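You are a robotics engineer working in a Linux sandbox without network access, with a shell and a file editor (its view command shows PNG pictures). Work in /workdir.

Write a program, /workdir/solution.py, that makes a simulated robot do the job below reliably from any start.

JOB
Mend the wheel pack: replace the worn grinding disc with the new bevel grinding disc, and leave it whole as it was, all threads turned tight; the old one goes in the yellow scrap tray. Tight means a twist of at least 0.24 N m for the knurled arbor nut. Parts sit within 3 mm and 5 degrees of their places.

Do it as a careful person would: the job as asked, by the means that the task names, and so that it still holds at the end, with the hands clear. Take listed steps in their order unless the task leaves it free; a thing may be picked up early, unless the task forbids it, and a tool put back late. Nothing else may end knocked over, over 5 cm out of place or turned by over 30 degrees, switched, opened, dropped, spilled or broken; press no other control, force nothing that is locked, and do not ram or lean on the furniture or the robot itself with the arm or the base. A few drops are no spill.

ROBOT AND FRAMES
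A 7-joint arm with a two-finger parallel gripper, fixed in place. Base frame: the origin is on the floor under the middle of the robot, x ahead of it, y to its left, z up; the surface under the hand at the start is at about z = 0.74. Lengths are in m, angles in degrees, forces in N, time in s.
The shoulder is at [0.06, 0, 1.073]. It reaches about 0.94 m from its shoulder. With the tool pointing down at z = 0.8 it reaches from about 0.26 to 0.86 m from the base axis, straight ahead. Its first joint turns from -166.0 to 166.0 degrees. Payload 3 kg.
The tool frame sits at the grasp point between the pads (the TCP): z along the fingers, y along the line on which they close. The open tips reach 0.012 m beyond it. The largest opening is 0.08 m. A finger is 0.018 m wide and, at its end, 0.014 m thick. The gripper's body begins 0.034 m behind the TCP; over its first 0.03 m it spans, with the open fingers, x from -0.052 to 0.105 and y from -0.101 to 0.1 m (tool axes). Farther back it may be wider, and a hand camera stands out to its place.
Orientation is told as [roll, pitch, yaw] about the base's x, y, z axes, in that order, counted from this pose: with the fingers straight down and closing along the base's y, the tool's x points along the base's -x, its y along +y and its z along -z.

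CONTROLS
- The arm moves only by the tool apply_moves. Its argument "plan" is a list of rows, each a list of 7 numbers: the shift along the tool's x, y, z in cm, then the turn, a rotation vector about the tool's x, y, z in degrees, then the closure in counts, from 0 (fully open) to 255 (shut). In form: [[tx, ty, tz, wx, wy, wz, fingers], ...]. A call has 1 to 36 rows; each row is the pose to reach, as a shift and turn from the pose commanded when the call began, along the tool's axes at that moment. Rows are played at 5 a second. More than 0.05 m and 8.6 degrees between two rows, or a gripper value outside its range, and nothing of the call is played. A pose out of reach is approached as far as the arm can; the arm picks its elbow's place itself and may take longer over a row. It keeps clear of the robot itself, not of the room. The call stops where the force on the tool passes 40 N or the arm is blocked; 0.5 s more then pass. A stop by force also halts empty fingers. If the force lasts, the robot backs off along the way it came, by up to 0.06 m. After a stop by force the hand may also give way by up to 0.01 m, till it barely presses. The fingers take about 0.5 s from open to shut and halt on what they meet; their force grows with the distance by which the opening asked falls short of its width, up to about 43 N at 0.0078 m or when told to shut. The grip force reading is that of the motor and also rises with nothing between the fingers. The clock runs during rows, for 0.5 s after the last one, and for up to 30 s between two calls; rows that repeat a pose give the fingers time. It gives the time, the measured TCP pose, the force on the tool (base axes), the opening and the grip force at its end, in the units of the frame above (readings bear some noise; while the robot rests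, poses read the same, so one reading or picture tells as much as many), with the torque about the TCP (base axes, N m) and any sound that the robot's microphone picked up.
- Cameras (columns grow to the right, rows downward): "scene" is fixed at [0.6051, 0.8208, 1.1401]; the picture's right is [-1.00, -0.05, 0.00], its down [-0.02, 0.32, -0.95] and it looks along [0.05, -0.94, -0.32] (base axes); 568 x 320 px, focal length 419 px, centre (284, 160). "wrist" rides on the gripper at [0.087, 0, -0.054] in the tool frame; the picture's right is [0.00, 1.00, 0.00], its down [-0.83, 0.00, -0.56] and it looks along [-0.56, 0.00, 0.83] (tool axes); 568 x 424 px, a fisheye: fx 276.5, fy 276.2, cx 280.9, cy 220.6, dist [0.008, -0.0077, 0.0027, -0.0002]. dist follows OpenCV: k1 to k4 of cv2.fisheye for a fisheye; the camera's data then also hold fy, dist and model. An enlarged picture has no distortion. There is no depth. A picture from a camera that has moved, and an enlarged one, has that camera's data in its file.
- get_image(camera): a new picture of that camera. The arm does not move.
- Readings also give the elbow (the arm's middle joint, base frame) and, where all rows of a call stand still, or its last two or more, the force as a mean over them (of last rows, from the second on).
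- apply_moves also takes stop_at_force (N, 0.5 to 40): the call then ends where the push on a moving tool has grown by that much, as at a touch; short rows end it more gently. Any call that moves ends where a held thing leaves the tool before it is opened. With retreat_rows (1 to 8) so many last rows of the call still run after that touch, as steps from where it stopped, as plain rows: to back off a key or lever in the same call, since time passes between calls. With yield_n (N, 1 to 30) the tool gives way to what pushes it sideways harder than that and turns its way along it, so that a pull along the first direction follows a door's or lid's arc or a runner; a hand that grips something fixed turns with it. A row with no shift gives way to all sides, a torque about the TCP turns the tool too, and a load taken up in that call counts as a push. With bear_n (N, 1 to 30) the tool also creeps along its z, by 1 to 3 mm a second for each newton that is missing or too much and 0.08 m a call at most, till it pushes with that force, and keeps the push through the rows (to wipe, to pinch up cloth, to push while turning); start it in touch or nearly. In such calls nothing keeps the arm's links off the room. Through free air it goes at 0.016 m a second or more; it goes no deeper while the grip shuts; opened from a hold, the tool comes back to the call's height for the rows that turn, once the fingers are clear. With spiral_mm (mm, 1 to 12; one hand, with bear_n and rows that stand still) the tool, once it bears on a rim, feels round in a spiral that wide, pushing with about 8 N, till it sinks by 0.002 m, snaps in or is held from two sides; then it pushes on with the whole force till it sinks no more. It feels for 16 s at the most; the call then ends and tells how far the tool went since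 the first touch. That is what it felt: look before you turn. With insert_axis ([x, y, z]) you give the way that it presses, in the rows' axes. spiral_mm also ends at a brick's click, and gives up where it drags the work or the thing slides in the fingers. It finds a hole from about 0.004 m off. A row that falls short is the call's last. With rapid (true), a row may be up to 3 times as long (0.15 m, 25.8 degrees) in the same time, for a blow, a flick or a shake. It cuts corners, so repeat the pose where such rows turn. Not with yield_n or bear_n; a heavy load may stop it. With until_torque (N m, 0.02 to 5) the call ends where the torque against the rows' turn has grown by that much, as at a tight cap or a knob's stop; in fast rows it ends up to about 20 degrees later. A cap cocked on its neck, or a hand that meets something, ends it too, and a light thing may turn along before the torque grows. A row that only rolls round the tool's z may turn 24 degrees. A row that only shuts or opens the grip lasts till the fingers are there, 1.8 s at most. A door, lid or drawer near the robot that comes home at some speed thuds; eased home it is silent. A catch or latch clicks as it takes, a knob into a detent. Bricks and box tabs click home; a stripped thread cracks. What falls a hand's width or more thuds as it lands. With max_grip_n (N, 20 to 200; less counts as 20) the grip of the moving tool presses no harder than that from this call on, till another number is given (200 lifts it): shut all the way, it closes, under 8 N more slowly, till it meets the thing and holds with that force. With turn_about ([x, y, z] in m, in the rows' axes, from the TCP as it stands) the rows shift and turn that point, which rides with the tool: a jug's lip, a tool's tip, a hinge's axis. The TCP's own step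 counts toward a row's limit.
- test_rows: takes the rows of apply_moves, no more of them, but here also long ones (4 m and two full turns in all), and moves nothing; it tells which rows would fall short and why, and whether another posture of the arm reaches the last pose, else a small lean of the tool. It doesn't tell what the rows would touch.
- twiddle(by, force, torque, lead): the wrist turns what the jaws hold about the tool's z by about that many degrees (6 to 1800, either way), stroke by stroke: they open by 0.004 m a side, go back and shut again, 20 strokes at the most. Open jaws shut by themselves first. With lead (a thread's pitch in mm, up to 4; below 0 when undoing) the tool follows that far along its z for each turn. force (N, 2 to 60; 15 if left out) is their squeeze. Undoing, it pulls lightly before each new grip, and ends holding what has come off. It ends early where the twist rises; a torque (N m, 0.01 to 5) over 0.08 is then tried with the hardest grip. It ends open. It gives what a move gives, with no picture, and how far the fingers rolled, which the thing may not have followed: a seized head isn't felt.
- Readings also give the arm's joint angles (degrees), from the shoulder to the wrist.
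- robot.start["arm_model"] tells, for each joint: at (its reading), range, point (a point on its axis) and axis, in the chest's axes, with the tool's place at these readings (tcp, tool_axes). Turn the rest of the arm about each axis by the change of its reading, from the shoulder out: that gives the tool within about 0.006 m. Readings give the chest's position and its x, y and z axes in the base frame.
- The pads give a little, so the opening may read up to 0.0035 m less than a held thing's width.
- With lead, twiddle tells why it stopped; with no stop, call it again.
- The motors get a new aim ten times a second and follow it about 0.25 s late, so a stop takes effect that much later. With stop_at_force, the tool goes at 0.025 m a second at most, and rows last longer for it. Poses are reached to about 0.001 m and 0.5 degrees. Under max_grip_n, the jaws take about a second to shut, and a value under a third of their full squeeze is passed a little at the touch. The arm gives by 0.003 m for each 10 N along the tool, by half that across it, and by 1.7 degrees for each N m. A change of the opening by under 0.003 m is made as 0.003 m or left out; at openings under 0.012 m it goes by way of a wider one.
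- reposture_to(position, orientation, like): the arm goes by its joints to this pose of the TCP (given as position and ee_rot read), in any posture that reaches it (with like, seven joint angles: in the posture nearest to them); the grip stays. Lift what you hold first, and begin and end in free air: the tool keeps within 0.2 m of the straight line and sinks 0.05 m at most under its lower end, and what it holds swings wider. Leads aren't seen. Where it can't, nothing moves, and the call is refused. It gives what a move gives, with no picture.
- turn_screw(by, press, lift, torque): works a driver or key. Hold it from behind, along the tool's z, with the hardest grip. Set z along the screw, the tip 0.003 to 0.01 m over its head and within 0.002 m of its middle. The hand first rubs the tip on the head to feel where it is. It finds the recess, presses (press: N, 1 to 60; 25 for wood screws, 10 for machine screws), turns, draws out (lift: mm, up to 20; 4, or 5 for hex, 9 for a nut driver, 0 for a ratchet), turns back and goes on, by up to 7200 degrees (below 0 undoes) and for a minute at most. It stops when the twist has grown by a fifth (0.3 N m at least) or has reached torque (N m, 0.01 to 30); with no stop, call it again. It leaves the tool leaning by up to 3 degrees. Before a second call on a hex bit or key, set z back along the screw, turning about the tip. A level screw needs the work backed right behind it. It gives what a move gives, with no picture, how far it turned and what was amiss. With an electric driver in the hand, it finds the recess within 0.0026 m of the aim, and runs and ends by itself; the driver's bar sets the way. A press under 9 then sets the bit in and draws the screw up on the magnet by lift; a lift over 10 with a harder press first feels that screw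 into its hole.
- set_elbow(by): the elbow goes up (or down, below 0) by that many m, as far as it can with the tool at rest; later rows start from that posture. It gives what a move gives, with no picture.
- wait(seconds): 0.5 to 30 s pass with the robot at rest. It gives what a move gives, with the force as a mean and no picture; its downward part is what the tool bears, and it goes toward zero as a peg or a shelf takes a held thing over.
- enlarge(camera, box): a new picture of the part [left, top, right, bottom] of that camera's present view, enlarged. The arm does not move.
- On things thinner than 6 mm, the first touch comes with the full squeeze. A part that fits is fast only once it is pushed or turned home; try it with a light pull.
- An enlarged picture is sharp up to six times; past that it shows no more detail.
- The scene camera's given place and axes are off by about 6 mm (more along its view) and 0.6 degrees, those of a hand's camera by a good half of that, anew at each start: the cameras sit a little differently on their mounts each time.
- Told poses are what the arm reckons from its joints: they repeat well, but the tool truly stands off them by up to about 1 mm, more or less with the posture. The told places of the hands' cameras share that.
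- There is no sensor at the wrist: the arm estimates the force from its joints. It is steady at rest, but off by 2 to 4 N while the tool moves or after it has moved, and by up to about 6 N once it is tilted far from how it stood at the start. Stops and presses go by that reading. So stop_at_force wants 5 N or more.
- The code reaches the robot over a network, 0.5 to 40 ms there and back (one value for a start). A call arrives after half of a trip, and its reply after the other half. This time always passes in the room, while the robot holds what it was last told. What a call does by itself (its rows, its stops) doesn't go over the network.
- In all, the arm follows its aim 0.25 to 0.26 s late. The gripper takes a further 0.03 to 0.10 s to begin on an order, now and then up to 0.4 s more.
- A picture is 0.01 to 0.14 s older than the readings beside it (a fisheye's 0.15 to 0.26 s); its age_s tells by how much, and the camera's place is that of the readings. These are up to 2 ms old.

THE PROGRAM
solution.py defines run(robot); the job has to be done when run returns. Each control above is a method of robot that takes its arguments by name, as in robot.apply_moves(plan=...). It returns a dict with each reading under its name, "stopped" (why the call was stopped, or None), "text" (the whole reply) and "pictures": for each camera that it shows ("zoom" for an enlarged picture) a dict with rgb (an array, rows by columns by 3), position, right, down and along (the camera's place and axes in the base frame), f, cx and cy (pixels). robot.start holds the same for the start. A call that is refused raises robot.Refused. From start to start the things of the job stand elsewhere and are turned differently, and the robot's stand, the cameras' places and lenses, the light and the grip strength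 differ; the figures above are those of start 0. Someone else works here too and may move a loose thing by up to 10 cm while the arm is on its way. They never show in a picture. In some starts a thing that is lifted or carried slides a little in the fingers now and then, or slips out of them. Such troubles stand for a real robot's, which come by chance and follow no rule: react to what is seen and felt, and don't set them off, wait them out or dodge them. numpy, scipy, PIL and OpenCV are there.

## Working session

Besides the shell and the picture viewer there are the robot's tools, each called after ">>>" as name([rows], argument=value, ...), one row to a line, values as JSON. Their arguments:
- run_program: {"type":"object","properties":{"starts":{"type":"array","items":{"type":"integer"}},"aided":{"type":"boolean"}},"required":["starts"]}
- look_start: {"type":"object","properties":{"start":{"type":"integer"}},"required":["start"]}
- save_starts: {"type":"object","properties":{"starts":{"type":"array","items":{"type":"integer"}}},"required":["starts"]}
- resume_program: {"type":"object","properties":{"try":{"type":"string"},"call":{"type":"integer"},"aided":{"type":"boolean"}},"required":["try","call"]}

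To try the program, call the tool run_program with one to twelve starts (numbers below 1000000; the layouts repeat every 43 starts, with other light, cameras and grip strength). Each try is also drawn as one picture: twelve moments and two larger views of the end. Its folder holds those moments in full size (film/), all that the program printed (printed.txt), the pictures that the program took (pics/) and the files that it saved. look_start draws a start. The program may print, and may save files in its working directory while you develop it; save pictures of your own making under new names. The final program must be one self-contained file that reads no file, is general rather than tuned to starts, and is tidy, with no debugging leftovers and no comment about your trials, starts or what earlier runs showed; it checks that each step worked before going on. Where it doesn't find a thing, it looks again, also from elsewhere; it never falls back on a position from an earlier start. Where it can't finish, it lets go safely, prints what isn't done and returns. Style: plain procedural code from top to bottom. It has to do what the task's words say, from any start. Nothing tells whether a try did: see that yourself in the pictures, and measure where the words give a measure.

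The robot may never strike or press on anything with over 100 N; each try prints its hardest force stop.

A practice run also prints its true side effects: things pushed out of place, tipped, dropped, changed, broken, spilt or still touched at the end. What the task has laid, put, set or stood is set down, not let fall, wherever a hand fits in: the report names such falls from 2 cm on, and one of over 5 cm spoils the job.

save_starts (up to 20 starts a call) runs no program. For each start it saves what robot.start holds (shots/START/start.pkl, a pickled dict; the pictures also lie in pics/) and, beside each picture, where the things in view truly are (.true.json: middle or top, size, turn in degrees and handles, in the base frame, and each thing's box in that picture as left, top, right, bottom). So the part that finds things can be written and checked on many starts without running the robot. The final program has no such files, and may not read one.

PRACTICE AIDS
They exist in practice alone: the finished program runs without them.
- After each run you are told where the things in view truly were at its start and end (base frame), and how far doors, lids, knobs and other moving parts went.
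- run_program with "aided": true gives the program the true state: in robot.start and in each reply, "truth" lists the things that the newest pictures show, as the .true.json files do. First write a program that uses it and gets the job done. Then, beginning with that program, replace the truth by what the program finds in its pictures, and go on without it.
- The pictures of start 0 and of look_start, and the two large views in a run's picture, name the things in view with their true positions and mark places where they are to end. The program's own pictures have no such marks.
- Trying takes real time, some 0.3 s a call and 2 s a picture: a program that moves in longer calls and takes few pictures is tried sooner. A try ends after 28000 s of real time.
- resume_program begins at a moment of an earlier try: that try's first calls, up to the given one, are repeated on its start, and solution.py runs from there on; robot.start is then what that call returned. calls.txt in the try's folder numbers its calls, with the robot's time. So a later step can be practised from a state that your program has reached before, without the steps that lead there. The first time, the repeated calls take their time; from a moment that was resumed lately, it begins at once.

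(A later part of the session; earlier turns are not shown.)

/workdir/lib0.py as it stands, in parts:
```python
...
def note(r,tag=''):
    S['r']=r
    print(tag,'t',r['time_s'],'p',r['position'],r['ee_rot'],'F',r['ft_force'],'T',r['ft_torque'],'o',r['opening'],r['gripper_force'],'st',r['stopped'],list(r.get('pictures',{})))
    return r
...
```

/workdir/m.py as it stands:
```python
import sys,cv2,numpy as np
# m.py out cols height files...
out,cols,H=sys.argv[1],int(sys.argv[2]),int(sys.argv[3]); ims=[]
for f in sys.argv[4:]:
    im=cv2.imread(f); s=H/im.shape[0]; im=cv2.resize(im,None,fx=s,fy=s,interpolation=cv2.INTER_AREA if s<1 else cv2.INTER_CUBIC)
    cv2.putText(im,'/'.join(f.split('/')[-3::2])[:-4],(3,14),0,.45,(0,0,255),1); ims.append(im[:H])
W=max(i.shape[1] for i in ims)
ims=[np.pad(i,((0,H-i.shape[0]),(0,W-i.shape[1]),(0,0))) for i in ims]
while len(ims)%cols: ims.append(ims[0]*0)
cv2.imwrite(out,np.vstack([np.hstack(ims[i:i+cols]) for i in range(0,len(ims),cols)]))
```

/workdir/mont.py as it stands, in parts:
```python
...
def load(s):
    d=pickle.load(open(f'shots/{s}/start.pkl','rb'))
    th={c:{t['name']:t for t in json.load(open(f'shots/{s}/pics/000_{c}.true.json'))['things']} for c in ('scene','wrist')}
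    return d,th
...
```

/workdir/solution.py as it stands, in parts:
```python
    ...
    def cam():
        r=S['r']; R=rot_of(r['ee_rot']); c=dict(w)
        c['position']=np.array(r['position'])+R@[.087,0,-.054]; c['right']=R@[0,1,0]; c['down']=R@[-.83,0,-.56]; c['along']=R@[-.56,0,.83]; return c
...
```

>>> run_program(starts=[28,30,32,36,41,42,17,10], aided=true)

```text
start 28: the program ran to its end; ended at 25 s after 21 calls; force stops 0; side effects: none; picture: runs/010_start28/film.png
truly, at the start (base frame, m): grinding arbor middle [0.348, 0.598, 0.822], turned -59.0 degrees; flat grinding disc middle [0.348, 0.598, 0.804], turned -59.0 degrees; red spacer middle [0.348, 0.598, 0.817], turned -59.0 degrees; conical grinding disc middle [0.348, 0.598, 0.834], turned -59.0 degrees; purple spacer middle [0.348, 0.598, 0.853], turned -59.0 degrees; bevel grinding disc middle [0.479, 0.721, 0.747], turned 1.0 degrees; clamp flange middle [0.348, 0.598, 0.882], turned -59.0 degrees; knurled arbor nut middle [0.348, 0.598, 0.896], turned -59.0 degrees; worn grinding disc middle [0.348, 0.598, 0.869], turned -59.0 degrees; yellow scrap tray top [0.215, 0.749, 0.744], turned -27.0 degrees
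truly, at the end (base frame, m): grinding arbor middle [0.348, 0.598, 0.822], turned -59.0 degrees; flat grinding disc middle [0.348, 0.598, 0.804], turned -59.0 degrees; red spacer middle [0.348, 0.598, 0.817], turned -59.0 degrees; conical grinding disc middle [0.348, 0.598, 0.834], turned -59.0 degrees; purple spacer middle [0.348, 0.598, 0.853], turned -59.0 degrees; bevel grinding disc middle [0.479, 0.721, 0.747], turned 1.0 degrees; clamp flange middle [0.348, 0.598, 0.882], turned -59.0 degrees; knurled arbor nut middle [0.348, 0.598, 0.896], turned -59.0 degrees; worn grinding disc middle [0.348, 0.598, 0.869], turned -59.0 degrees; yellow scrap tray top [0.215, 0.749, 0.744], turned -27.0 degrees; scrap tray middle [0.215, 0.749, 0.754], turned -27.0 degrees; yellow sealing cap middle [-0.008, 1.037, 0.768], turned -45.0 degrees; blue sealing cap middle [0.581, 0.687, 0.758], turned -55.0 degrees
['worn grinding disc', 'yellow scrap tray', 'scrap tray']

start 30: the program ran to its end; ended at 25 s after 21 calls; force stops 0; side effects: none; picture: runs/010_start30/film.png
truly, at the start (base frame, m): grinding arbor middle [0.519, 0.47, 0.822], turned -3.0 degrees; flat grinding disc middle [0.519, 0.47, 0.804], turned -3.0 degrees; red spacer middle [0.519, 0.47, 0.817], turned -3.0 degrees; conical grinding disc middle [0.519, 0.47, 0.834], turned -3.0 degrees; purple spacer middle [0.519, 0.47, 0.853], turned -3.0 degrees; bevel grinding disc middle [0.751, 0.506, 0.753], turned 79.0 degrees; clamp flange middle [0.519, 0.47, 0.882], turned -3.0 degrees; knurled arbor nut middle [0.519, 0.47, 0.896], turned -3.0 degrees; worn grinding disc middle [0.519, 0.47, 0.869], turned -3.0 degrees; yellow scrap tray top [0.353, 0.627, 0.744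], turned -50.0 degrees
truly, at the end (base frame, m): grinding arbor middle [0.519, 0.47, 0.822], turned -3.0 degrees; flat grinding disc middle [0.519, 0.47, 0.804], turned -3.0 degrees; red spacer middle [0.519, 0.47, 0.817], turned -3.0 degrees; conical grinding disc middle [0.519, 0.47, 0.834], turned -3.0 degrees; purple spacer middle [0.519, 0.47, 0.853], turned -3.0 degrees; bevel grinding disc middle [0.751, 0.506, 0.753], turned 79.0 degrees; clamp flange middle [0.519, 0.47, 0.882], turned -3.0 degrees; knurled arbor nut middle [0.519, 0.47, 0.896], turned -3.0 degrees; worn grinding disc middle [0.519, 0.47, 0.869], turned -3.0 degrees; yellow scrap tray top [0.353, 0.627, 0.744], turned -50.0 degrees; scrap tray middle [0.353, 0.627, 0.754], turned -50.0 degrees; blue sealing cap middle [0.687, 0.581, 0.758], turned -55.0 degrees; leaflet middle [0.75, 0.75, 0.873], turned -42.0 degrees; yellow sealing cap middle [0.097, 0.931, 0.768], turned -45.0 degrees
['worn grinding disc', 'yellow scrap tray', 'scrap tray']

start 32: the program ran to its end; ended at 25 s after 21 calls; force stops 0; side effects: none; picture: runs/010_start32/film.png
truly, at the start (base frame, m): grinding arbor middle [0.664, 0.377, 0.822], turned -45.0 degrees; blue spacer middle [0.664, 0.377, 0.792], turned -45.0 degrees; flat grinding disc middle [0.664, 0.377, 0.804], turned -45.0 degrees; red spacer middle [0.664, 0.377, 0.817], turned -45.0 degrees; conical grinding disc middle [0.664, 0.377, 0.834], turned -45.0 degrees; purple spacer middle [0.664, 0.377, 0.853], turned -45.0 degrees; bevel grinding disc middle [0.725, 0.266, 0.747], turned 166.0 degrees; clamp flange middle [0.664, 0.377, 0.882], turned -45.0 degrees; knurled arbor nut middle [0.664, 0.377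, 0.896], turned -45.0 degrees; worn grinding disc middle [0.664, 0.377, 0.869], turned -45.0 degrees; yellow scrap tray top [0.497, 0.455, 0.744], turned -37.0 degrees; scrap tray middle [0.497, 0.455, 0.754], turned -37.0 degrees; yellow sealing cap middle [0.204, 0.683, 0.768], turned -45.0 degrees
truly, at the end (base frame, m): grinding arbor middle [0.664, 0.377, 0.822], turned -45.0 degrees; blue spacer middle [0.664, 0.377, 0.792], turned -45.0 degrees; flat grinding disc middle [0.664, 0.377, 0.804], turned -45.0 degrees; red spacer middle [0.664, 0.377, 0.817], turned -45.0 degrees; conical grinding disc middle [0.664, 0.377, 0.834], turned -45.0 degrees; purple spacer middle [0.664, 0.377, 0.853], turned -45.0 degrees; bevel grinding disc middle [0.725, 0.266, 0.747], turned 166.0 degrees; clamp flange middle [0.664, 0.377, 0.882], turned -45.0 degrees; knurled arbor nut middle [0.664, 0.377, 0.896], turned -45.0 degrees; worn grinding disc middle [0.664, 0.377, 0.869], turned -45.0 degrees; yellow scrap tray top [0.497, 0.455, 0.744], turned -37.0 degrees; scrap tray middle [0.497, 0.455, 0.754], turned -37.0 degrees; blue sealing cap middle [0.793, 0.334, 0.758], turned -55.0 degrees; yellow sealing cap middle [0.204, 0.683, 0.768], turned -45.0 degrees; leaflet middle [0.897, 0.434, 0.873], turned -48.0 degrees
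['knurled arbor nut', 'worn grinding disc', 'yellow scrap tray', 'scrap tray', 'blue sealing cap', 'leaflet']

start 36: the program ran to its end; ended at 28 s after 21 calls; force stops 0; side effects: none; picture: runs/010_start36/film.png
truly, at the start (base frame, m): grinding arbor middle [0.537, 0.638, 0.822], turned -76.0 degrees; blue spacer middle [0.537, 0.638, 0.792], turned -76.0 degrees; flat grinding disc middle [0.537, 0.638, 0.804], turned -76.0 degrees; red spacer middle [0.537, 0.638, 0.817], turned -76.0 degrees; conical grinding disc middle [0.537, 0.638, 0.834], turned -76.0 degrees; purple spacer middle [0.537, 0.638, 0.853], turned -76.0 degrees; bevel grinding disc middle [0.765, 0.378, 0.754], turned 137.0 degrees; clamp flange middle [0.537, 0.638, 0.882], turned -76.0 degrees; knurled arbor nut middle [0.537, 0.638, 0.896], turned -76.0 degrees; worn grinding disc middle [0.537, 0.638, 0.869], turned -76.0 degrees; yellow scrap tray top [0.338, 0.741, 0.744], turned -21.0 degrees
truly, at the end (base frame, m): grinding arbor middle [0.537, 0.638, 0.822], turned -76.0 degrees; blue spacer middle [0.537, 0.638, 0.792], turned -76.0 degrees; flat grinding disc middle [0.537, 0.638, 0.804], turned -76.0 degrees; red spacer middle [0.537, 0.638, 0.817], turned -76.0 degrees; conical grinding disc middle [0.537, 0.638, 0.834], turned -76.0 degrees; purple spacer middle [0.537, 0.638, 0.853], turned -76.0 degrees; bevel grinding disc middle [0.765, 0.378, 0.754], turned 137.0 degrees; clamp flange middle [0.537, 0.638, 0.882], turned -76.0 degrees; knurled arbor nut middle [0.537, 0.638, 0.896], turned -76.0 degrees; worn grinding disc middle [0.537, 0.638, 0.869], turned -76.0 degrees; yellow scrap tray top [0.338, 0.741, 0.744], turned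 -21.0 degrees; scrap tray middle [0.338, 0.741, 0.754], turned -21.0 degrees; yellow sealing cap middle [0.097, 1.001, 0.768], turned -45.0 degrees; blue sealing cap middle [0.687, 0.652, 0.758], turned -55.0 degrees
['knurled arbor nut', 'worn grinding disc', 'yellow scrap tray', 'scrap tray', 'blue sealing cap']

start 41: the program ran to its end; ended at 28 s after 21 calls; force stops 0; side effects: none; picture: runs/010_start41/film.png
truly, at the start (base frame, m): grinding arbor middle [0.59, 0.566, 0.822], turned -27.0 degrees; flat grinding disc middle [0.59, 0.566, 0.804], turned -27.0 degrees; red spacer middle [0.59, 0.566, 0.817], turned -27.0 degrees; conical grinding disc middle [0.59, 0.566, 0.834], turned -27.0 degrees; purple spacer middle [0.59, 0.566, 0.853], turned -27.0 degrees; bevel grinding disc middle [0.754, 0.288, 0.752], turned 68.0 degrees; clamp flange middle [0.59, 0.566, 0.882], turned -27.0 degrees; knurled arbor nut middle [0.59, 0.566, 0.896], turned -27.0 degrees; worn grinding disc middle [0.59, 0.566, 0.869], turned -27.0 degrees; yellow scrap tray top [0.455, 0.797, 0.744], turned -24.0 degrees
truly, at the end (base frame, m): grinding arbor middle [0.59, 0.566, 0.822], turned -27.0 degrees; flat grinding disc middle [0.59, 0.566, 0.804], turned -27.0 degrees; red spacer middle [0.59, 0.566, 0.817], turned -27.0 degrees; conical grinding disc middle [0.59, 0.566, 0.834], turned -27.0 degrees; purple spacer middle [0.59, 0.566, 0.853], turned -27.0 degrees; bevel grinding disc middle [0.754, 0.288, 0.752], turned 68.0 degrees; clamp flange middle [0.59, 0.566, 0.882], turned -27.0 degrees; knurled arbor nut middle [0.59, 0.566, 0.896], turned -27.0 degrees; worn grinding disc middle [0.59, 0.566, 0.869], turned -27.0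 degrees; yellow scrap tray top [0.455, 0.797, 0.744], turned -24.0 degrees; scrap tray middle [0.455, 0.797, 0.754], turned -24.0 degrees; blue sealing cap middle [0.758, 0.652, 0.758], turned -55.0 degrees; yellow sealing cap middle [0.168, 1.001, 0.768], turned -45.0 degrees
['worn grinding disc', 'yellow scrap tray', 'blue sealing cap', 'peg board']

start 42: the program ran to its end; ended at 25 s after 21 calls; force stops 0; side effects: none; picture: runs/010_start42/film.png
truly, at the start (base frame, m): grinding arbor middle [0.527, 0.594, 0.822], turned -50.0 degrees; blue spacer middle [0.527, 0.594, 0.792], turned -50.0 degrees; flat grinding disc middle [0.527, 0.594, 0.804], turned -50.0 degrees; red spacer middle [0.527, 0.594, 0.817], turned -50.0 degrees; conical grinding disc middle [0.527, 0.594, 0.834], turned -50.0 degrees; purple spacer middle [0.527, 0.594, 0.853], turned -50.0 degrees; bevel grinding disc middle [0.453, 0.495, 0.747], turned -76.0 degrees; clamp flange middle [0.527, 0.594, 0.882], turned -50.0 degrees; knurled arbor nut middle [0.527, 0.594, 0.896], turned -50.0 degrees; worn grinding disc middle [0.527, 0.594, 0.869], turned -50.0 degrees; yellow scrap tray top [0.322, 0.706, 0.744], turned -60.0 degrees
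truly, at the end (base frame, m): grinding arbor middle [0.527, 0.594, 0.822], turned -50.0 degrees; flat grinding disc middle [0.527, 0.594, 0.804], turned -50.0 degrees; red spacer middle [0.527, 0.594, 0.817], turned -50.0 degrees; conical grinding disc middle [0.527, 0.594, 0.834], turned -50.0 degrees; purple spacer middle [0.527, 0.594, 0.853], turned -50.0 degrees; bevel grinding disc middle [0.453, 0.495, 0.747], turned -76.0 degrees; clamp flange middle [0.527, 0.594, 0.882], turned -50.0 degrees; knurled arbor nut middle [0.527, 0.594, 0.896], turned -50.0 degrees; worn grinding disc middle [0.527, 0.594, 0.869], turned -50.0 degrees; yellow scrap tray top [0.322, 0.706, 0.744], turned -60.0 degrees; scrap tray middle [0.322, 0.706, 0.754], turned -60.0 degrees; leaflet middle [0.662, 0.84, 0.873], turned -45.0 degrees; blue sealing cap middle [0.652, 0.617, 0.758], turned -55.0 degrees; yellow sealing cap middle [0.062, 0.966, 0.768], turned -45.0 degrees
['worn grinding disc', 'yellow scrap tray', 'blue sealing cap', 'scrap tray', 'peg board']

start 17: the program ran to its end; ended at 26 s after 21 calls; force stops 0; side effects: none; picture: runs/010_start17/film.png
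truly, at the start (base frame, m): grinding arbor middle [0.485, 0.673, 0.822], turned -29.0 degrees; flat grinding disc middle [0.485, 0.673, 0.804], turned -29.0 degrees; red spacer middle [0.485, 0.673, 0.817], turned -29.0 degrees; conical grinding disc middle [0.485, 0.673, 0.834], turned -29.0 degrees; purple spacer middle [0.485, 0.673, 0.853], turned -29.0 degrees; bevel grinding disc middle [0.5, 0.448, 0.751], turned -9.0 degrees; clamp flange middle [0.485, 0.673, 0.882], turned -29.0 degrees; knurled arbor nut middle [0.485, 0.673, 0.896], turned -29.0 degrees; worn grinding disc middle [0.485, 0.673, 0.869], turned -29.0 degrees; yellow scrap tray top [0.313, 0.618, 0.744], turned -42.0 degrees
truly, at the end (base frame, m): grinding arbor middle [0.485, 0.673, 0.822], turned -29.0 degrees; flat grinding disc middle [0.485, 0.673, 0.804], turned -29.0 degrees; red spacer middle [0.485, 0.673, 0.817], turned -29.0 degrees; conical grinding disc middle [0.485, 0.673, 0.834], turned -29.0 degrees; purple spacer middle [0.485, 0.673, 0.853], turned -29.0 degrees; bevel grinding disc middle [0.5, 0.448, 0.751], turned -9.0 degrees; clamp flange middle [0.485, 0.673, 0.882], turned -29.0 degrees; knurled arbor nut middle [0.485, 0.673, 0.896], turned -29.0 degrees; worn grinding disc middle [0.485, 0.673, 0.869], turned -29.0 degrees; yellow scrap tray top [0.313, 0.618, 0.744], turned -42.0 degrees; scrap tray middle [0.313, 0.618, 0.754], turned -42.0 degrees; blue sealing cap middle [0.617, 0.652, 0.758], turned -55.0 degrees; leaflet middle [0.649, 0.84, 0.873], turned -43.0 degrees
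['worn grinding disc', 'yellow scrap tray', 'scrap tray', 'blue sealing cap', 'peg board', 'leaflet']

start 10: the program ran to its end; ended at 25 s after 21 calls; force stops 0; side effects: none; picture: runs/010_start10/film.png
truly, at the start (base frame, m): grinding arbor middle [0.464, 0.372, 0.822], turned -74.0 degrees; flat grinding disc middle [0.464, 0.372, 0.804], turned -74.0 degrees; red spacer middle [0.464, 0.372, 0.817], turned -74.0 degrees; conical grinding disc middle [0.464, 0.372, 0.834], turned -74.0 degrees; purple spacer middle [0.464, 0.372, 0.853], turned -74.0 degrees; bevel grinding disc middle [0.592, 0.225, 0.758], turned -66.0 degrees; clamp flange middle [0.464, 0.372, 0.882], turned -74.0 degrees; knurled arbor nut middle [0.464, 0.372, 0.896], turned -74.0 degrees; worn grinding disc middle [0.464, 0.372, 0.869], turned -74.0 degrees; yellow scrap tray top [0.439, 0.655, 0.744], turned -67.0 degrees
truly, at the end (base frame, m): grinding arbor middle [0.464, 0.372, 0.822], turned -74.0 degrees; flat grinding disc middle [0.464, 0.372, 0.804], turned -74.0 degrees; red spacer middle [0.464, 0.372, 0.817], turned -74.0 degrees; conical grinding disc middle [0.464, 0.372, 0.834], turned -74.0 degrees; purple spacer middle [0.464, 0.372, 0.853], turned -74.0 degrees; bevel grinding disc middle [0.592, 0.225, 0.758], turned -66.0 degrees; clamp flange middle [0.464, 0.372, 0.882], turned -74.0 degrees; knurled arbor nut middle [0.464, 0.372, 0.896], turned -74.0 degrees; worn grinding disc middle [0.464, 0.372, 0.869], turned -74.0 degrees; yellow scrap tray top [0.439, 0.655, 0.744], turned -67.0 degrees; scrap tray middle [0.439, 0.655, 0.754], turned -67.0 degrees; blue sealing cap middle [0.652, 0.475, 0.758], turned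 -55.0 degrees; leaflet middle [0.777, 0.596, 0.873], turned -45.0 degrees
['worn grinding disc', 'yellow scrap tray', 'peg board', 'blue sealing cap']
```

```bash
cd /workdir; ls runs; ls runs/*start28/ runs/*start28/pics | tr '\n' ' '
```

```text
002_start1
005_start0
006_start0
007_start0
008_start0
009_start0
010_start10
010_start17
010_start28
010_start30
010_start32
010_start36
010_start41
010_start42
runs/010_start28/: calls.txt data.pkl film film.png pics printed.txt solution.py  runs/010_start28/pics: 000_scene.json 000_scene.png 000_wrist.json 000_wrist.png 002_wrist.json 002_wrist.png 005_wrist.json 005_wrist.png 007_wrist.json 007_wrist.png 008_zoom.json 008_zoom.png 010_zoom.json 010_zoom.png 013_zoom.json 013_zoom.png 015_zoom.json 015_zoom.png 018_zoom.json 018_zoom.png 021_zoom.json 021_zoom.png 022_wrist.json 022_wrist.png 025_wrist.json 025_wrist.png 
```

```bash
cd /workdir
python3 m.py v/a.png 6 284 runs/010_start{28,30,36,41,17,10}/pics/021_zoom.png runs/010_start{28,30,36,41,17,10}/pics/013_zoom.png
```

```text
(no output)
```

View /workdir/v/a.png

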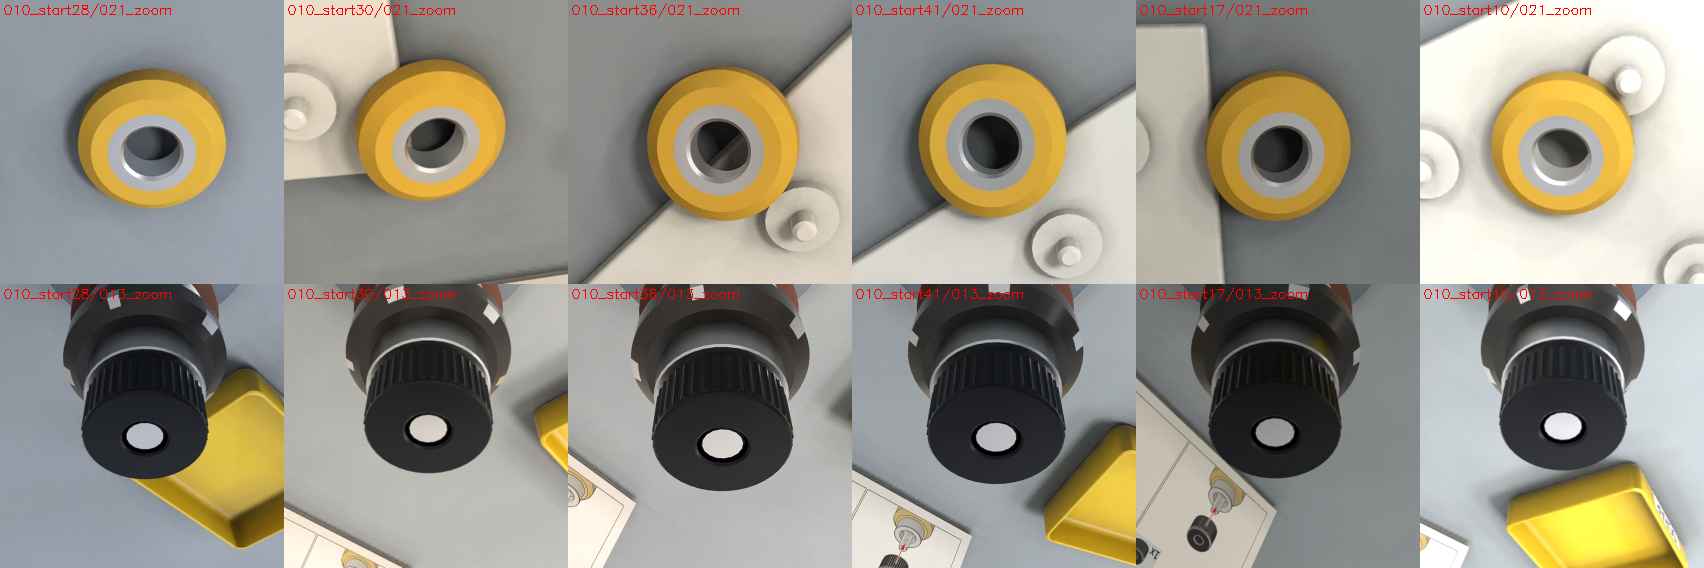

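```bash
cd /workdir; mkdir -p src; cat > src/vis.py <<'E'
# ---------------------------------------------------------------- pictures

def project(cam, points):
    """Pixels (u, v) of base-frame points."""
    d = np.asarray(points, float) - cam["position"]
    x, y, z = d @ cam["right"], d @ cam["down"], d @ cam["along"]
    if cam.get("model") == "fisheye":
        r = np.maximum(np.hypot(x, y), 1e-9)
        a = np.arctan2(r, z)
        k = cam["dist"]
        scale = a * (1 + a * a * (k[0] + a * a * (k[1] + a * a * (k[2] + a * a * k[3])))) / r
    else:
        scale = 1 / np.maximum(z, 1e-3)
    return np.stack([cam["cx"] + cam["f"] * x * scale,
                     cam["cy"] + cam.get("fy", cam["f"]) * y * scale], -1)


def sample(image, uv, outside=0.0):
    """Bilinear values of an image at pixels of shape (n, m, 2)."""
    uv = np.asarray(uv, np.float32)
    return cv2.remap(image, uv[..., 0], uv[..., 1], cv2.INTER_LINEAR,
                     borderMode=cv2.BORDER_CONSTANT, borderValue=(outside,) * 4)


def clear_view(cam):
    """Mask of the pixels that neither the hand nor the lens's rim hides."""
    rows, cols = cam["rgb"].shape[:2]
    mask = np.zeros((rows, cols), np.uint8)
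    mask[3:-3, 3:-3] = 1
    if "tool" not in cam:
        return mask
    tcp, axes, opening = cam["tool"]
    if cam.get("model") == "fisheye":
        v, u = np.mgrid[:rows, :cols]
        mask[np.hypot(u - cam["cx"], v - cam["cy"]) > 1.0 * cam["f"]] = 0
    half = opening / 2
    blocks = [[(x, y, -0.036) for x in (-0.05, 0.034) for y in np.linspace(-0.1, 0.1, 21)]]
    for side in (-1, 1):
        tip = [(x, side * (half + y), z) for x in (-0.011, 0.011)
               for y in (-0.001, 0.017) for z in (-0.009, 0.0135)]
        root = [(x, side * (half + y), z) for x in (-0.013, 0.013)
                for y, z in ((0.006, -0.008), (0.02, 0.0), (0.014, -0.036), (0.036, -0.022), (0.036, -0.036))]
        blocks += [tip, root]
    for block in blocks:
        uv = np.clip(project(cam, tcp + np.array(block) @ axes.T), -2e4, 2e4)
        if block is blocks[0]:
            edge = uv[21:]
            cv2.fillPoly(mask, [np.int32(np.vstack([edge, edge[::-1] + (0, 2e3)]))], 0)
        else:
            cv2.fillConvexPoly(mask, cv2.convexHull(np.int32(uv)), 0)
    return mask


def prepare(cam):
    """Adds the channels in which things are sought: log brightness and log colour ratios."""
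    logs = np.log(cv2.GaussianBlur(cam["rgb"].astype(np.float32), (0, 0), 0.8) + 8)
    cam["clear"] = clear_view(cam)
    red, blue = logs[..., 0] - logs[..., 1], logs[..., 2] - logs[..., 1]
    neutral = (cam["clear"] > 0) & (np.hypot(red, blue) < 0.3)
    if neutral.sum() < 100:
        neutral = cam["clear"] > 0
    cam["red"] = red - np.median(red[neutral])
    cam["blue"] = blue - np.median(blue[neutral])
    cam["grey"] = logs.mean(2) - np.median(logs.mean(2)[neutral])
    return cam


def axis_frame(axis):
    """Two unit vectors across an axis."""
    a = np.cross(axis, (1.0, 0, 0) if abs(axis[0]) < 0.8 else (0, 1.0, 0))
    a /= np.linalg.norm(a)
    return a, np.cross(axis, a)


def ring_points(cam, shape, foot, axis):
    """Points on those edges of a round part that the camera can see.

    Gives their offsets from the foot, their outward normals in the picture and their ring numbers.
    """
    a, b = axis_frame(axis)
    offsets, normals, numbers = [], [], []
    for number, (radius, height, faces, _, _) in enumerate(shape["rings"]):
        turn = np.linspace(0, 2 * np.pi, int(24 + 2400 * radius), endpoint=False)
        out = np.outer(np.cos(turn), a) + np.outer(np.sin(turn), b)
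        offset = radius * out + height * axis
        eye = cam["position"] - foot - offset
        eye /= np.linalg.norm(eye, axis=1, keepdims=True)
        facing = [np.cos(np.radians(f)) * (out * eye).sum(1) + np.sin(np.radians(f)) * (eye @ axis)
                  for f in faces]
        if len(facing) == 1:
            seen = facing[0] > 0.15
        else:
            seen = (np.maximum(*facing) > 0.06) & (np.minimum(*facing) < -0.06)
        for cover_radius, cover_height in shape["covers"]:
            if cover_height > height + 1e-4:
                rise = (cover_height - height) / np.maximum(eye @ axis, 0.05)
                passing = offset + rise[:, None] * eye - cover_height * axis
                seen &= np.linalg.norm(passing, axis=1) > cover_radius
        uv = project(cam, foot + offset)
        along = project(cam, foot + offset + 1e-4 * np.cross(axis, out)) - uv
        normal = along[:, ::-1] * (1, -1) / np.linalg.norm(along, axis=1, keepdims=True)
        normal *= np.sign(((project(cam, foot + offset + 1e-4 * out) - uv) * normal).sum(1))[:, None]
        seen &= sample(cam["clear"], uv[None])[0] > 0
        offsets.append(offset[seen])
        normals.append(normal[seen])
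        numbers.append(np.full(seen.sum(), number))
    return np.vstack(offsets), np.vstack(normals), np.concatenate(numbers)


def edge_steps(cam, shape, uv, normals, numbers, shifts, gap):
    """Step of each ring's own channel across its edge, at the given shifts along the normals."""
    steps = np.zeros((len(uv), len(shifts)), np.float32)
    spots = uv[:, None] + shifts[None, :, None] * normals[:, None]
    for number, (_, _, _, channel, sign) in enumerate(shape["rings"]):
        own = numbers == number
        if own.any():
            reach = gap * normals[own][:, None]
            step = sample(cam[channel], spots[own] + reach, np.nan) - sample(cam[channel], spots[own] - reach, np.nan)
            steps[own] = np.nan_to_num(step * sign if sign else np.abs(step))
    return steps


def fit_rings(cam, shape, foot, axis, tilts, windows=(3, 2, 1.2, 0.8, 0.6, 0.6)):
    """Moves a round part until its edges lie on the picture's; the windows are in mm.

    Gives its foot, its axis and the share of its visible edges that were found.
    """
    share = 0.0
    for window in windows:
        offsets, normals, numbers = ring_points(cam, shape, foot, axis)
        if len(offsets) < 25:
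            return foot, axis, 0.0
        uv = project(cam, foot + offsets)
        pixel = cam["f"] * 0.001 / np.linalg.norm(foot - cam["position"])
        shifts = np.linspace(-1, 1, 31) * max(window * pixel, 2.0)
        steps = edge_steps(cam, shape, uv, normals, numbers, shifts, max(1.2, 0.2 * pixel))
        best = np.argmax(steps * (1 - 0.4 * (shifts / shifts[-1]) ** 2), 1)
        strength = steps[np.arange(len(uv)), best]
        peak = np.maximum(steps - 0.6 * strength[:, None], 0) * (np.abs(shifts - shifts[best][:, None]) < 2.5)
        miss = (peak * shifts).sum(1) / (peak.sum(1) + 1e-9) / pixel
        found = (strength > 0.04) & (best > 0) & (best < len(shifts) - 1)
        share = np.mean(found & (np.abs(miss) < 0.3))
        a, b = axis_frame(axis)
        moves = [0.001 * e for e in np.eye(3)]
        if tilts:
            moves += [np.cross(e, offsets) * np.radians(1) for e in (a, b)]
        slope = np.stack([((project(cam, foot + offsets + 0.1 * m) - uv) * normals).sum(1) * 10 / pixel
                          for m in moves], 1)
        change = np.zeros(len(moves))
        for spread in (window, window / 2, window / 4):
            weight = found * np.minimum(strength / 0.15, 1) / (1 + ((miss - slope @ change) / spread) ** 2) ** 2
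            change = np.linalg.solve(slope.T @ (weight[:, None] * slope) + 0.01 * np.eye(len(moves)),
                                     slope.T @ (weight * miss))
        foot = foot + 0.001 * change[:3]
        if tilts:
            axis = Rotation.from_rotvec(np.radians(change[3] * a + change[4] * b)).apply(axis)
        DEBUG.update(uv=uv, normals=normals, numbers=numbers, miss=miss, found=found, pixel=pixel, strength=strength)
    return foot, axis, share


def best_shifts(cam, shape, foot, axis, reach, count):
    """The places across the line of sight, within reach of the foot, where the edges match best."""
    offsets, normals, numbers = ring_points(cam, shape, foot, axis)
    if len(offsets) < 25:
        return []
    sight = (foot - cam["position"]) / np.linalg.norm(foot - cam["position"])
    a, b = axis_frame(sight)
    ticks = np.arange(-reach, reach + 1e-6, 0.0007)
    grid = (ticks[:, None, None] * a + ticks[None, :, None] * b).reshape(-1, 3)
    uv = project(cam, foot + offsets)
    slide = project(cam, foot + grid) - project(cam, foot)
    gap = max(1.5, cam["f"] * 0.0007 / np.linalg.norm(foot - cam["position"]))
    score = np.zeros(len(grid))
    for number, (_, _, _, channel, sign) in enumerate(shape["rings"]):
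        own = numbers == number
        if own.any():
            spots = uv[own][None] + slide[:, None]
            step = (sample(cam[channel], spots + gap * normals[own], np.nan)
                    - sample(cam[channel], spots - gap * normals[own], np.nan))
            score += np.clip(np.nan_to_num(step * sign if sign else np.abs(step)), 0, 0.3).sum(1)
    score = score.reshape(len(ticks), -1)
    peaks = np.flatnonzero(score == ndimage.maximum_filter(score, 5))
    return [foot + grid[i] for i in peaks[np.argsort(-score.flat[peaks])][:count]]


def locate(cam, shape, foot, axes, reach, tilts):
    """Best fit of a round part near a guessed foot, begun from each of the given axes."""
    best = (foot, axes[0], 0.0)
    for axis in axes:
        for start in best_shifts(cam, shape, foot, axis, reach, 2):
            fit = fit_rings(cam, shape, start, axis, tilts)
            if fit[2] > best[2]:
                best = fit
    return fit_rings(cam, shape, best[0], best[1], tilts, (0.8, 0.6, 0.6)) if best[2] else best
E
cat > dev.py <<'E'
import numpy as np, cv2, json, pickle, glob, time
from scipy import ndimage, optimize
from scipy.spatial.transform import Rotation
np.set_printoptions(precision=4,suppress=True,linewidth=200)
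DEBUG={}
exec(open('src/vis.py').read())
UP=np.array([0,0,1.])
R0=np.diag([-1.,1,-1])
def rd(f,opening=.08):
    c=json.load(open(f[:-4]+'.json')); c={k:(np.array(v) if isinstance(v,list) else v) for k,v in c.items()}
    c['rgb']=cv2.imread(f)[:,:,::-1].copy()
    if c['along'] is not None and abs(c['position'][2])<1.3 and ('wrist' in f or c['rgb'].shape[0]!=320):
        M=np.array([[0,1,0],[-.8264,0,-.563],[-.563,0,.8264]]).T
        R=np.stack([c['right'],c['down'],c['along']],1)@M.T
        c['tool']=(c['position']-R@[.0875,-.0008,-.0531],R,opening)
    return prepare(c)
def draw(c):
    im=c['rgb'][:,:,::-1].copy(); im[c['clear']==0]//=2; D=DEBUG
    for (u,v),n,m,f in zip(D['uv'],D['normals'],D['miss'],D['found']):
        cv2.circle(im,(int(u*8),int(v*8)),14,(0,255,0) if f and abs(m)<.3 else (0,0,255),-1,cv2.LINE_AA,3)
    return im
def res():
    D=DEBUG; return ' '.join('%d:%+.2f(%d/%d)'%(k,np.median(D['miss'][(D['numbers']==k)&D['found']]) if ((D['numbers']==k)&D['found']).any() else 0,((D['numbers']==k)&D['found']&(abs(D['miss'])<.3)).sum(),(D['numbers']==k).sum()) for k in np.unique(D['numbers']))
def tile(ims,cols,H,out='v/a.png'):
    ims=[cv2.resize(i,(H,H),interpolation=cv2.INTER_AREA) for i in ims]
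    while len(ims)%cols: ims.append(ims[0]*0)
    cv2.imwrite(out,np.vstack([np.hstack(ims[i:i+cols]) for i in range(0,len(ims),cols)]))
def truths(s):
    th={}
    for c in ('scene','wrist'):
        for t in json.load(open(f'shots/{s%43}/pics/000_{c}.true.json'))['things']: th[t['name']]=t
    return th
def shape_fit(items,make,x0,names,iters=4):
    # items: (cam,foot,axis,tilts); joint fit of dimensions
    x=np.array(x0,float); poses=[(f,a) for _,f,a,_ in items]
    for it in range(iters):
        sh=make(x); obs=[]
        for i,(c,_,_,tl) in enumerate(items):
            f,a,q=locate(c,sh,poses[i][0],[poses[i][1]],.008 if it==0 else .002,tl); poses[i]=(f,a); D=dict(DEBUG)
            k=D['found']; pts=D['uv']+D['normals']*(D['miss']*D['pixel'])[:,None]
            obs.append((pts[k],D['numbers'][k],D['pixel']))
        def fun(y):
            sh=make(y[:len(x)]); out=[]
            for i,(c,_,_,tl) in enumerate(items):
                p=y[len(x)+5*i:len(x)+5*i+5]; a,b=axis_frame(poses[i][1])
                ax=Rotation.from_rotvec(np.radians(p[3]*a+p[4]*b)*tl).apply(poses[i][1]); f=poses[i][0]+p[:3]*1e-3
                pts,num,px=obs[i]; d=np.outer((pts[:,0]-c['cx'])/c['f'],c['right'])+np.outer((pts[:,1]-c['cy'])/c['f'],c['down'])+c['along']
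                rr=np.array([r[0] for r in sh['rings']])[num]; hh=np.array([r[1] for r in sh['rings']])[num]
                t=(hh-(c['position']-f)@ax)/(d@ax); P=c['position']+t[:,None]*d-f-hh[:,None]*ax
                out+= [(np.linalg.norm(P,axis=1)-rr)*1e3,p*.01]
            return np.concatenate(out+[(y[:len(x)]-x0)*.1])
        o=optimize.least_squares(fun,np.r_[x,np.zeros(5*len(items))],loss='cauchy',f_scale=.1,max_nfev=30); x=o.x[:len(x)]
        print(dict(zip(names,np.round(x,2).tolist())),'mad',np.median(abs(o.fun)).round(3))
    return x,poses
E
cat > t2.py <<'E'
from dev import *
def disc(x):
    rt,hub,zs=x*1e-3; s=np.degrees(np.arctan2(.027-rt,.014-zs))
    return dict(rings=[(.027,0,(-90,0),'blue',1),(.027,zs,(0,s),'blue',1),(rt,.014,(s,90),'blue',1),(hub,.014,(90,),'blue',-1)],covers=[])
items=[]
for s in (28,30,32,36,41,42,17,10):
    items.append((rd(f'runs/010_start{s}/pics/021_zoom.png'),np.array(truths(s)['bevel grinding disc']['centre'])-[0,0,.007],UP,True))
for f in ('016','020'): items.append((rd(f'runs/005_start0/pics/{f}_zoom.png'),np.array(truths(0)['bevel grinding disc']['centre'])-[0,0,.007],UP,True))
x,poses=shape_fit(items,disc,[21.5,15.5,7],['rt','hub','zs'])
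ims=[]
for (c,f0,_,_),(f,a),s in zip(items,poses,(28,30,32,36,41,42,17,10,0,0)):
    t=time.time(); f,a,q=locate(c,disc(x),f0,[UP],.012,True); print(s,(f+.007*a-f0-[0,0,.007])*1e3,np.degrees(np.arccos(a[2])).round(1),truths(s)['bevel grinding disc']['tilt'],round(q,2),res(),round(time.time()-t,2)); ims.append(draw(c))
def nut(x):
    r,zt,rb,rs=x*1e-3
    return dict(rings=[(r,zt,(0,90),'grey',1),(rb,0.0005,(-90,0),'grey',1),(rs,.016,(90,),'grey',-1)],covers=[])
items=[]
for s in (28,30,36,17):
  for k in ('008','010','015','018'):
    items.append((rd(f'runs/010_start{s}/pics/{k}_zoom.png'),np.array(truths(s)['knurled arbor nut']['centre'])*[1,1,0]+[0,0,.888],UP,False))
x,poses=shape_fit(items,lambda x:nut(np.r_[x[0],x[1],17,x[2]]),[16.8,16.5,4.7],['r','zt','rs'],3)
for (c,f0,_,_) in items:
    f,a,q=locate(c,nut(np.r_[x[0],x[1],17,x[2]]),f0,[UP],.012,False); print((f-f0)*1e3,round(q,2),res()); ims.append(draw(c))
tile(ims[:2]+ims[8:14],4,400)
E
python3 t2.py
```

```text
{'rt': 21.5, 'hub': 16.03, 'zs': 8.45} mad 0.024
{'rt': 21.31, 'hub': 16.11, 'zs': 8.66} mad 0.02
{'rt': 21.29, 'hub': 16.1, 'zs': 8.64} mad 0.02
{'rt': 21.29, 'hub': 16.1, 'zs': 8.64} mad 0.02
28 [-0.0702  5.0639 -6.204 ] 0.3 0 1.0 0:-0.02(35/35) 1:+0.02(45/45) 3:+0.00(62/62) 0.02
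30 [-1.3277  2.1089 -5.3106] 13.1 13 1.0 0:-0.02(36/36) 1:+0.01(46/46) 3:+0.00(62/62) 0.03
32 [ 0.3858  1.1784 -0.9046] 0.2 0 1.0 0:+0.00(30/30) 1:+0.03(48/48) 3:-0.02(62/62) 0.03
36 [-3.7744  2.3956  5.2221] 15.2 16 1.0 0:-0.00(28/28) 1:+0.02(48/48) 3:-0.02(62/62) 0.03
41 [-4.1596 -1.0541  3.3091] 11.6 12 1.0 0:-0.00(5/5) 1:+0.01(51/51) 3:-0.01(62/62) 0.03
42 [-1.3157 -9.4804  1.0277] 0.5 0 1.0 0:-0.01(28/28) 1:+0.03(48/48) 3:-0.01(62/62) 0.03
17 [ 1.8319 -0.3881 -0.5665] 9.2 9 0.99 0:-0.03(30/30) 1:+0.00(46/48) 3:+0.01(62/62) 0.02
10 [ 3.4848  0.4449 -6.0875] 6.8 7 1.0 0:-0.02(33/33) 1:-0.03(47/47) 3:+0.05(62/62) 0.03
0 [-3.2116 -3.0323  0.1772] 8.2 8 1.0 0:-0.02(19/19) 1:+0.01(57/57) 3:-0.00(62/62) 0.03
0 [-3.3851 -3.2274  1.2634] 8.5 8 1.0 0:-0.01(31/31) 1:-0.06(28/28) 2:-0.00(7/7) 3:+0.04(62/62) 0.02
{'r': 16.15, 'zt': 16.63, 'rs': 4.93} mad 0.04
{'r': 16.07, 'zt': 16.61, 'rs': 4.95} mad 0.044
{'r': 16.07, 'zt': 16.61, 'rs': 4.95} mad 0.043
[ 1.0051 -8.8575  3.2357] 0.98 0:-0.01(30/31) 1:-0.01(28/29) 2:+0.11(35/35)
[-0.1934  0.389  -0.5978] 0.98 0:-0.02(31/33) 1:+0.02(26/26) 2:-0.03(35/35)
[-0.1491  0.8181 -1.8006] 0.94 0:-0.01(32/33) 1:-0.01(21/26) 2:-0.01(35/35)
[-0.1836  0.7738 -2.0671] 0.99 0:-0.01(33/33) 1:-0.00(25/26) 2:-0.00(35/35)
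[-5.7671 -9.903   6.4549] 0.97 0:-0.03(30/30) 1:-0.00(28/30) 2:+0.14(34/35)
[-4.7149  0.0601  0.0948] 0.99 0:-0.01(32/33) 1:+0.01(25/25) 2:+0.01(35/35)
[ 1.1286 -0.6447 -0.5091] 0.95 0:+0.04(32/33) 1:-0.03(22/26) 2:-0.04(35/35)
[-1.6916 -3.2108 -1.9105] 0.99 0:+0.00(33/33) 1:-0.01(25/26) 2:+0.03(35/35)
[ -4.9809 -11.3162  13.43  ] 0.98 0:+0.03(31/31) 1:-0.02(27/29) 2:+0.04(35/35)
[-6.2455  2.7225 10.0819] 1.0 0:-0.00(33/33) 1:+0.01(25/25) 2:-0.09(35/35)
[ 7.0502 -1.2346  8.6731] 0.96 0:+0.02(34/34) 1:-0.00(21/25) 2:-0.08(35/35)
[-2.0266 -6.5233  8.2037] 1.0 0:+0.02(33/33) 1:+0.01(26/26) 2:-0.06(35/35)
[  2.4365 -12.9074   7.1665] 0.92 0:-0.00(31/31) 1:-0.01(25/29) 2:+0.17(31/35)
[-2.1043 -2.3888  3.0311] 0.99 0:-0.00(32/33) 1:+0.00(26/26) 2:-0.01(35/35)
[5.7967 0.5061 2.247 ] 0.96 0:+0.03(34/34) 1:-0.03(22/26) 2:-0.00(35/35)
[ 2.8729 -5.1447  1.7194] 1.0 0:+0.03(33/33) 1:-0.02(26/26) 2:+0.01(35/35)
```

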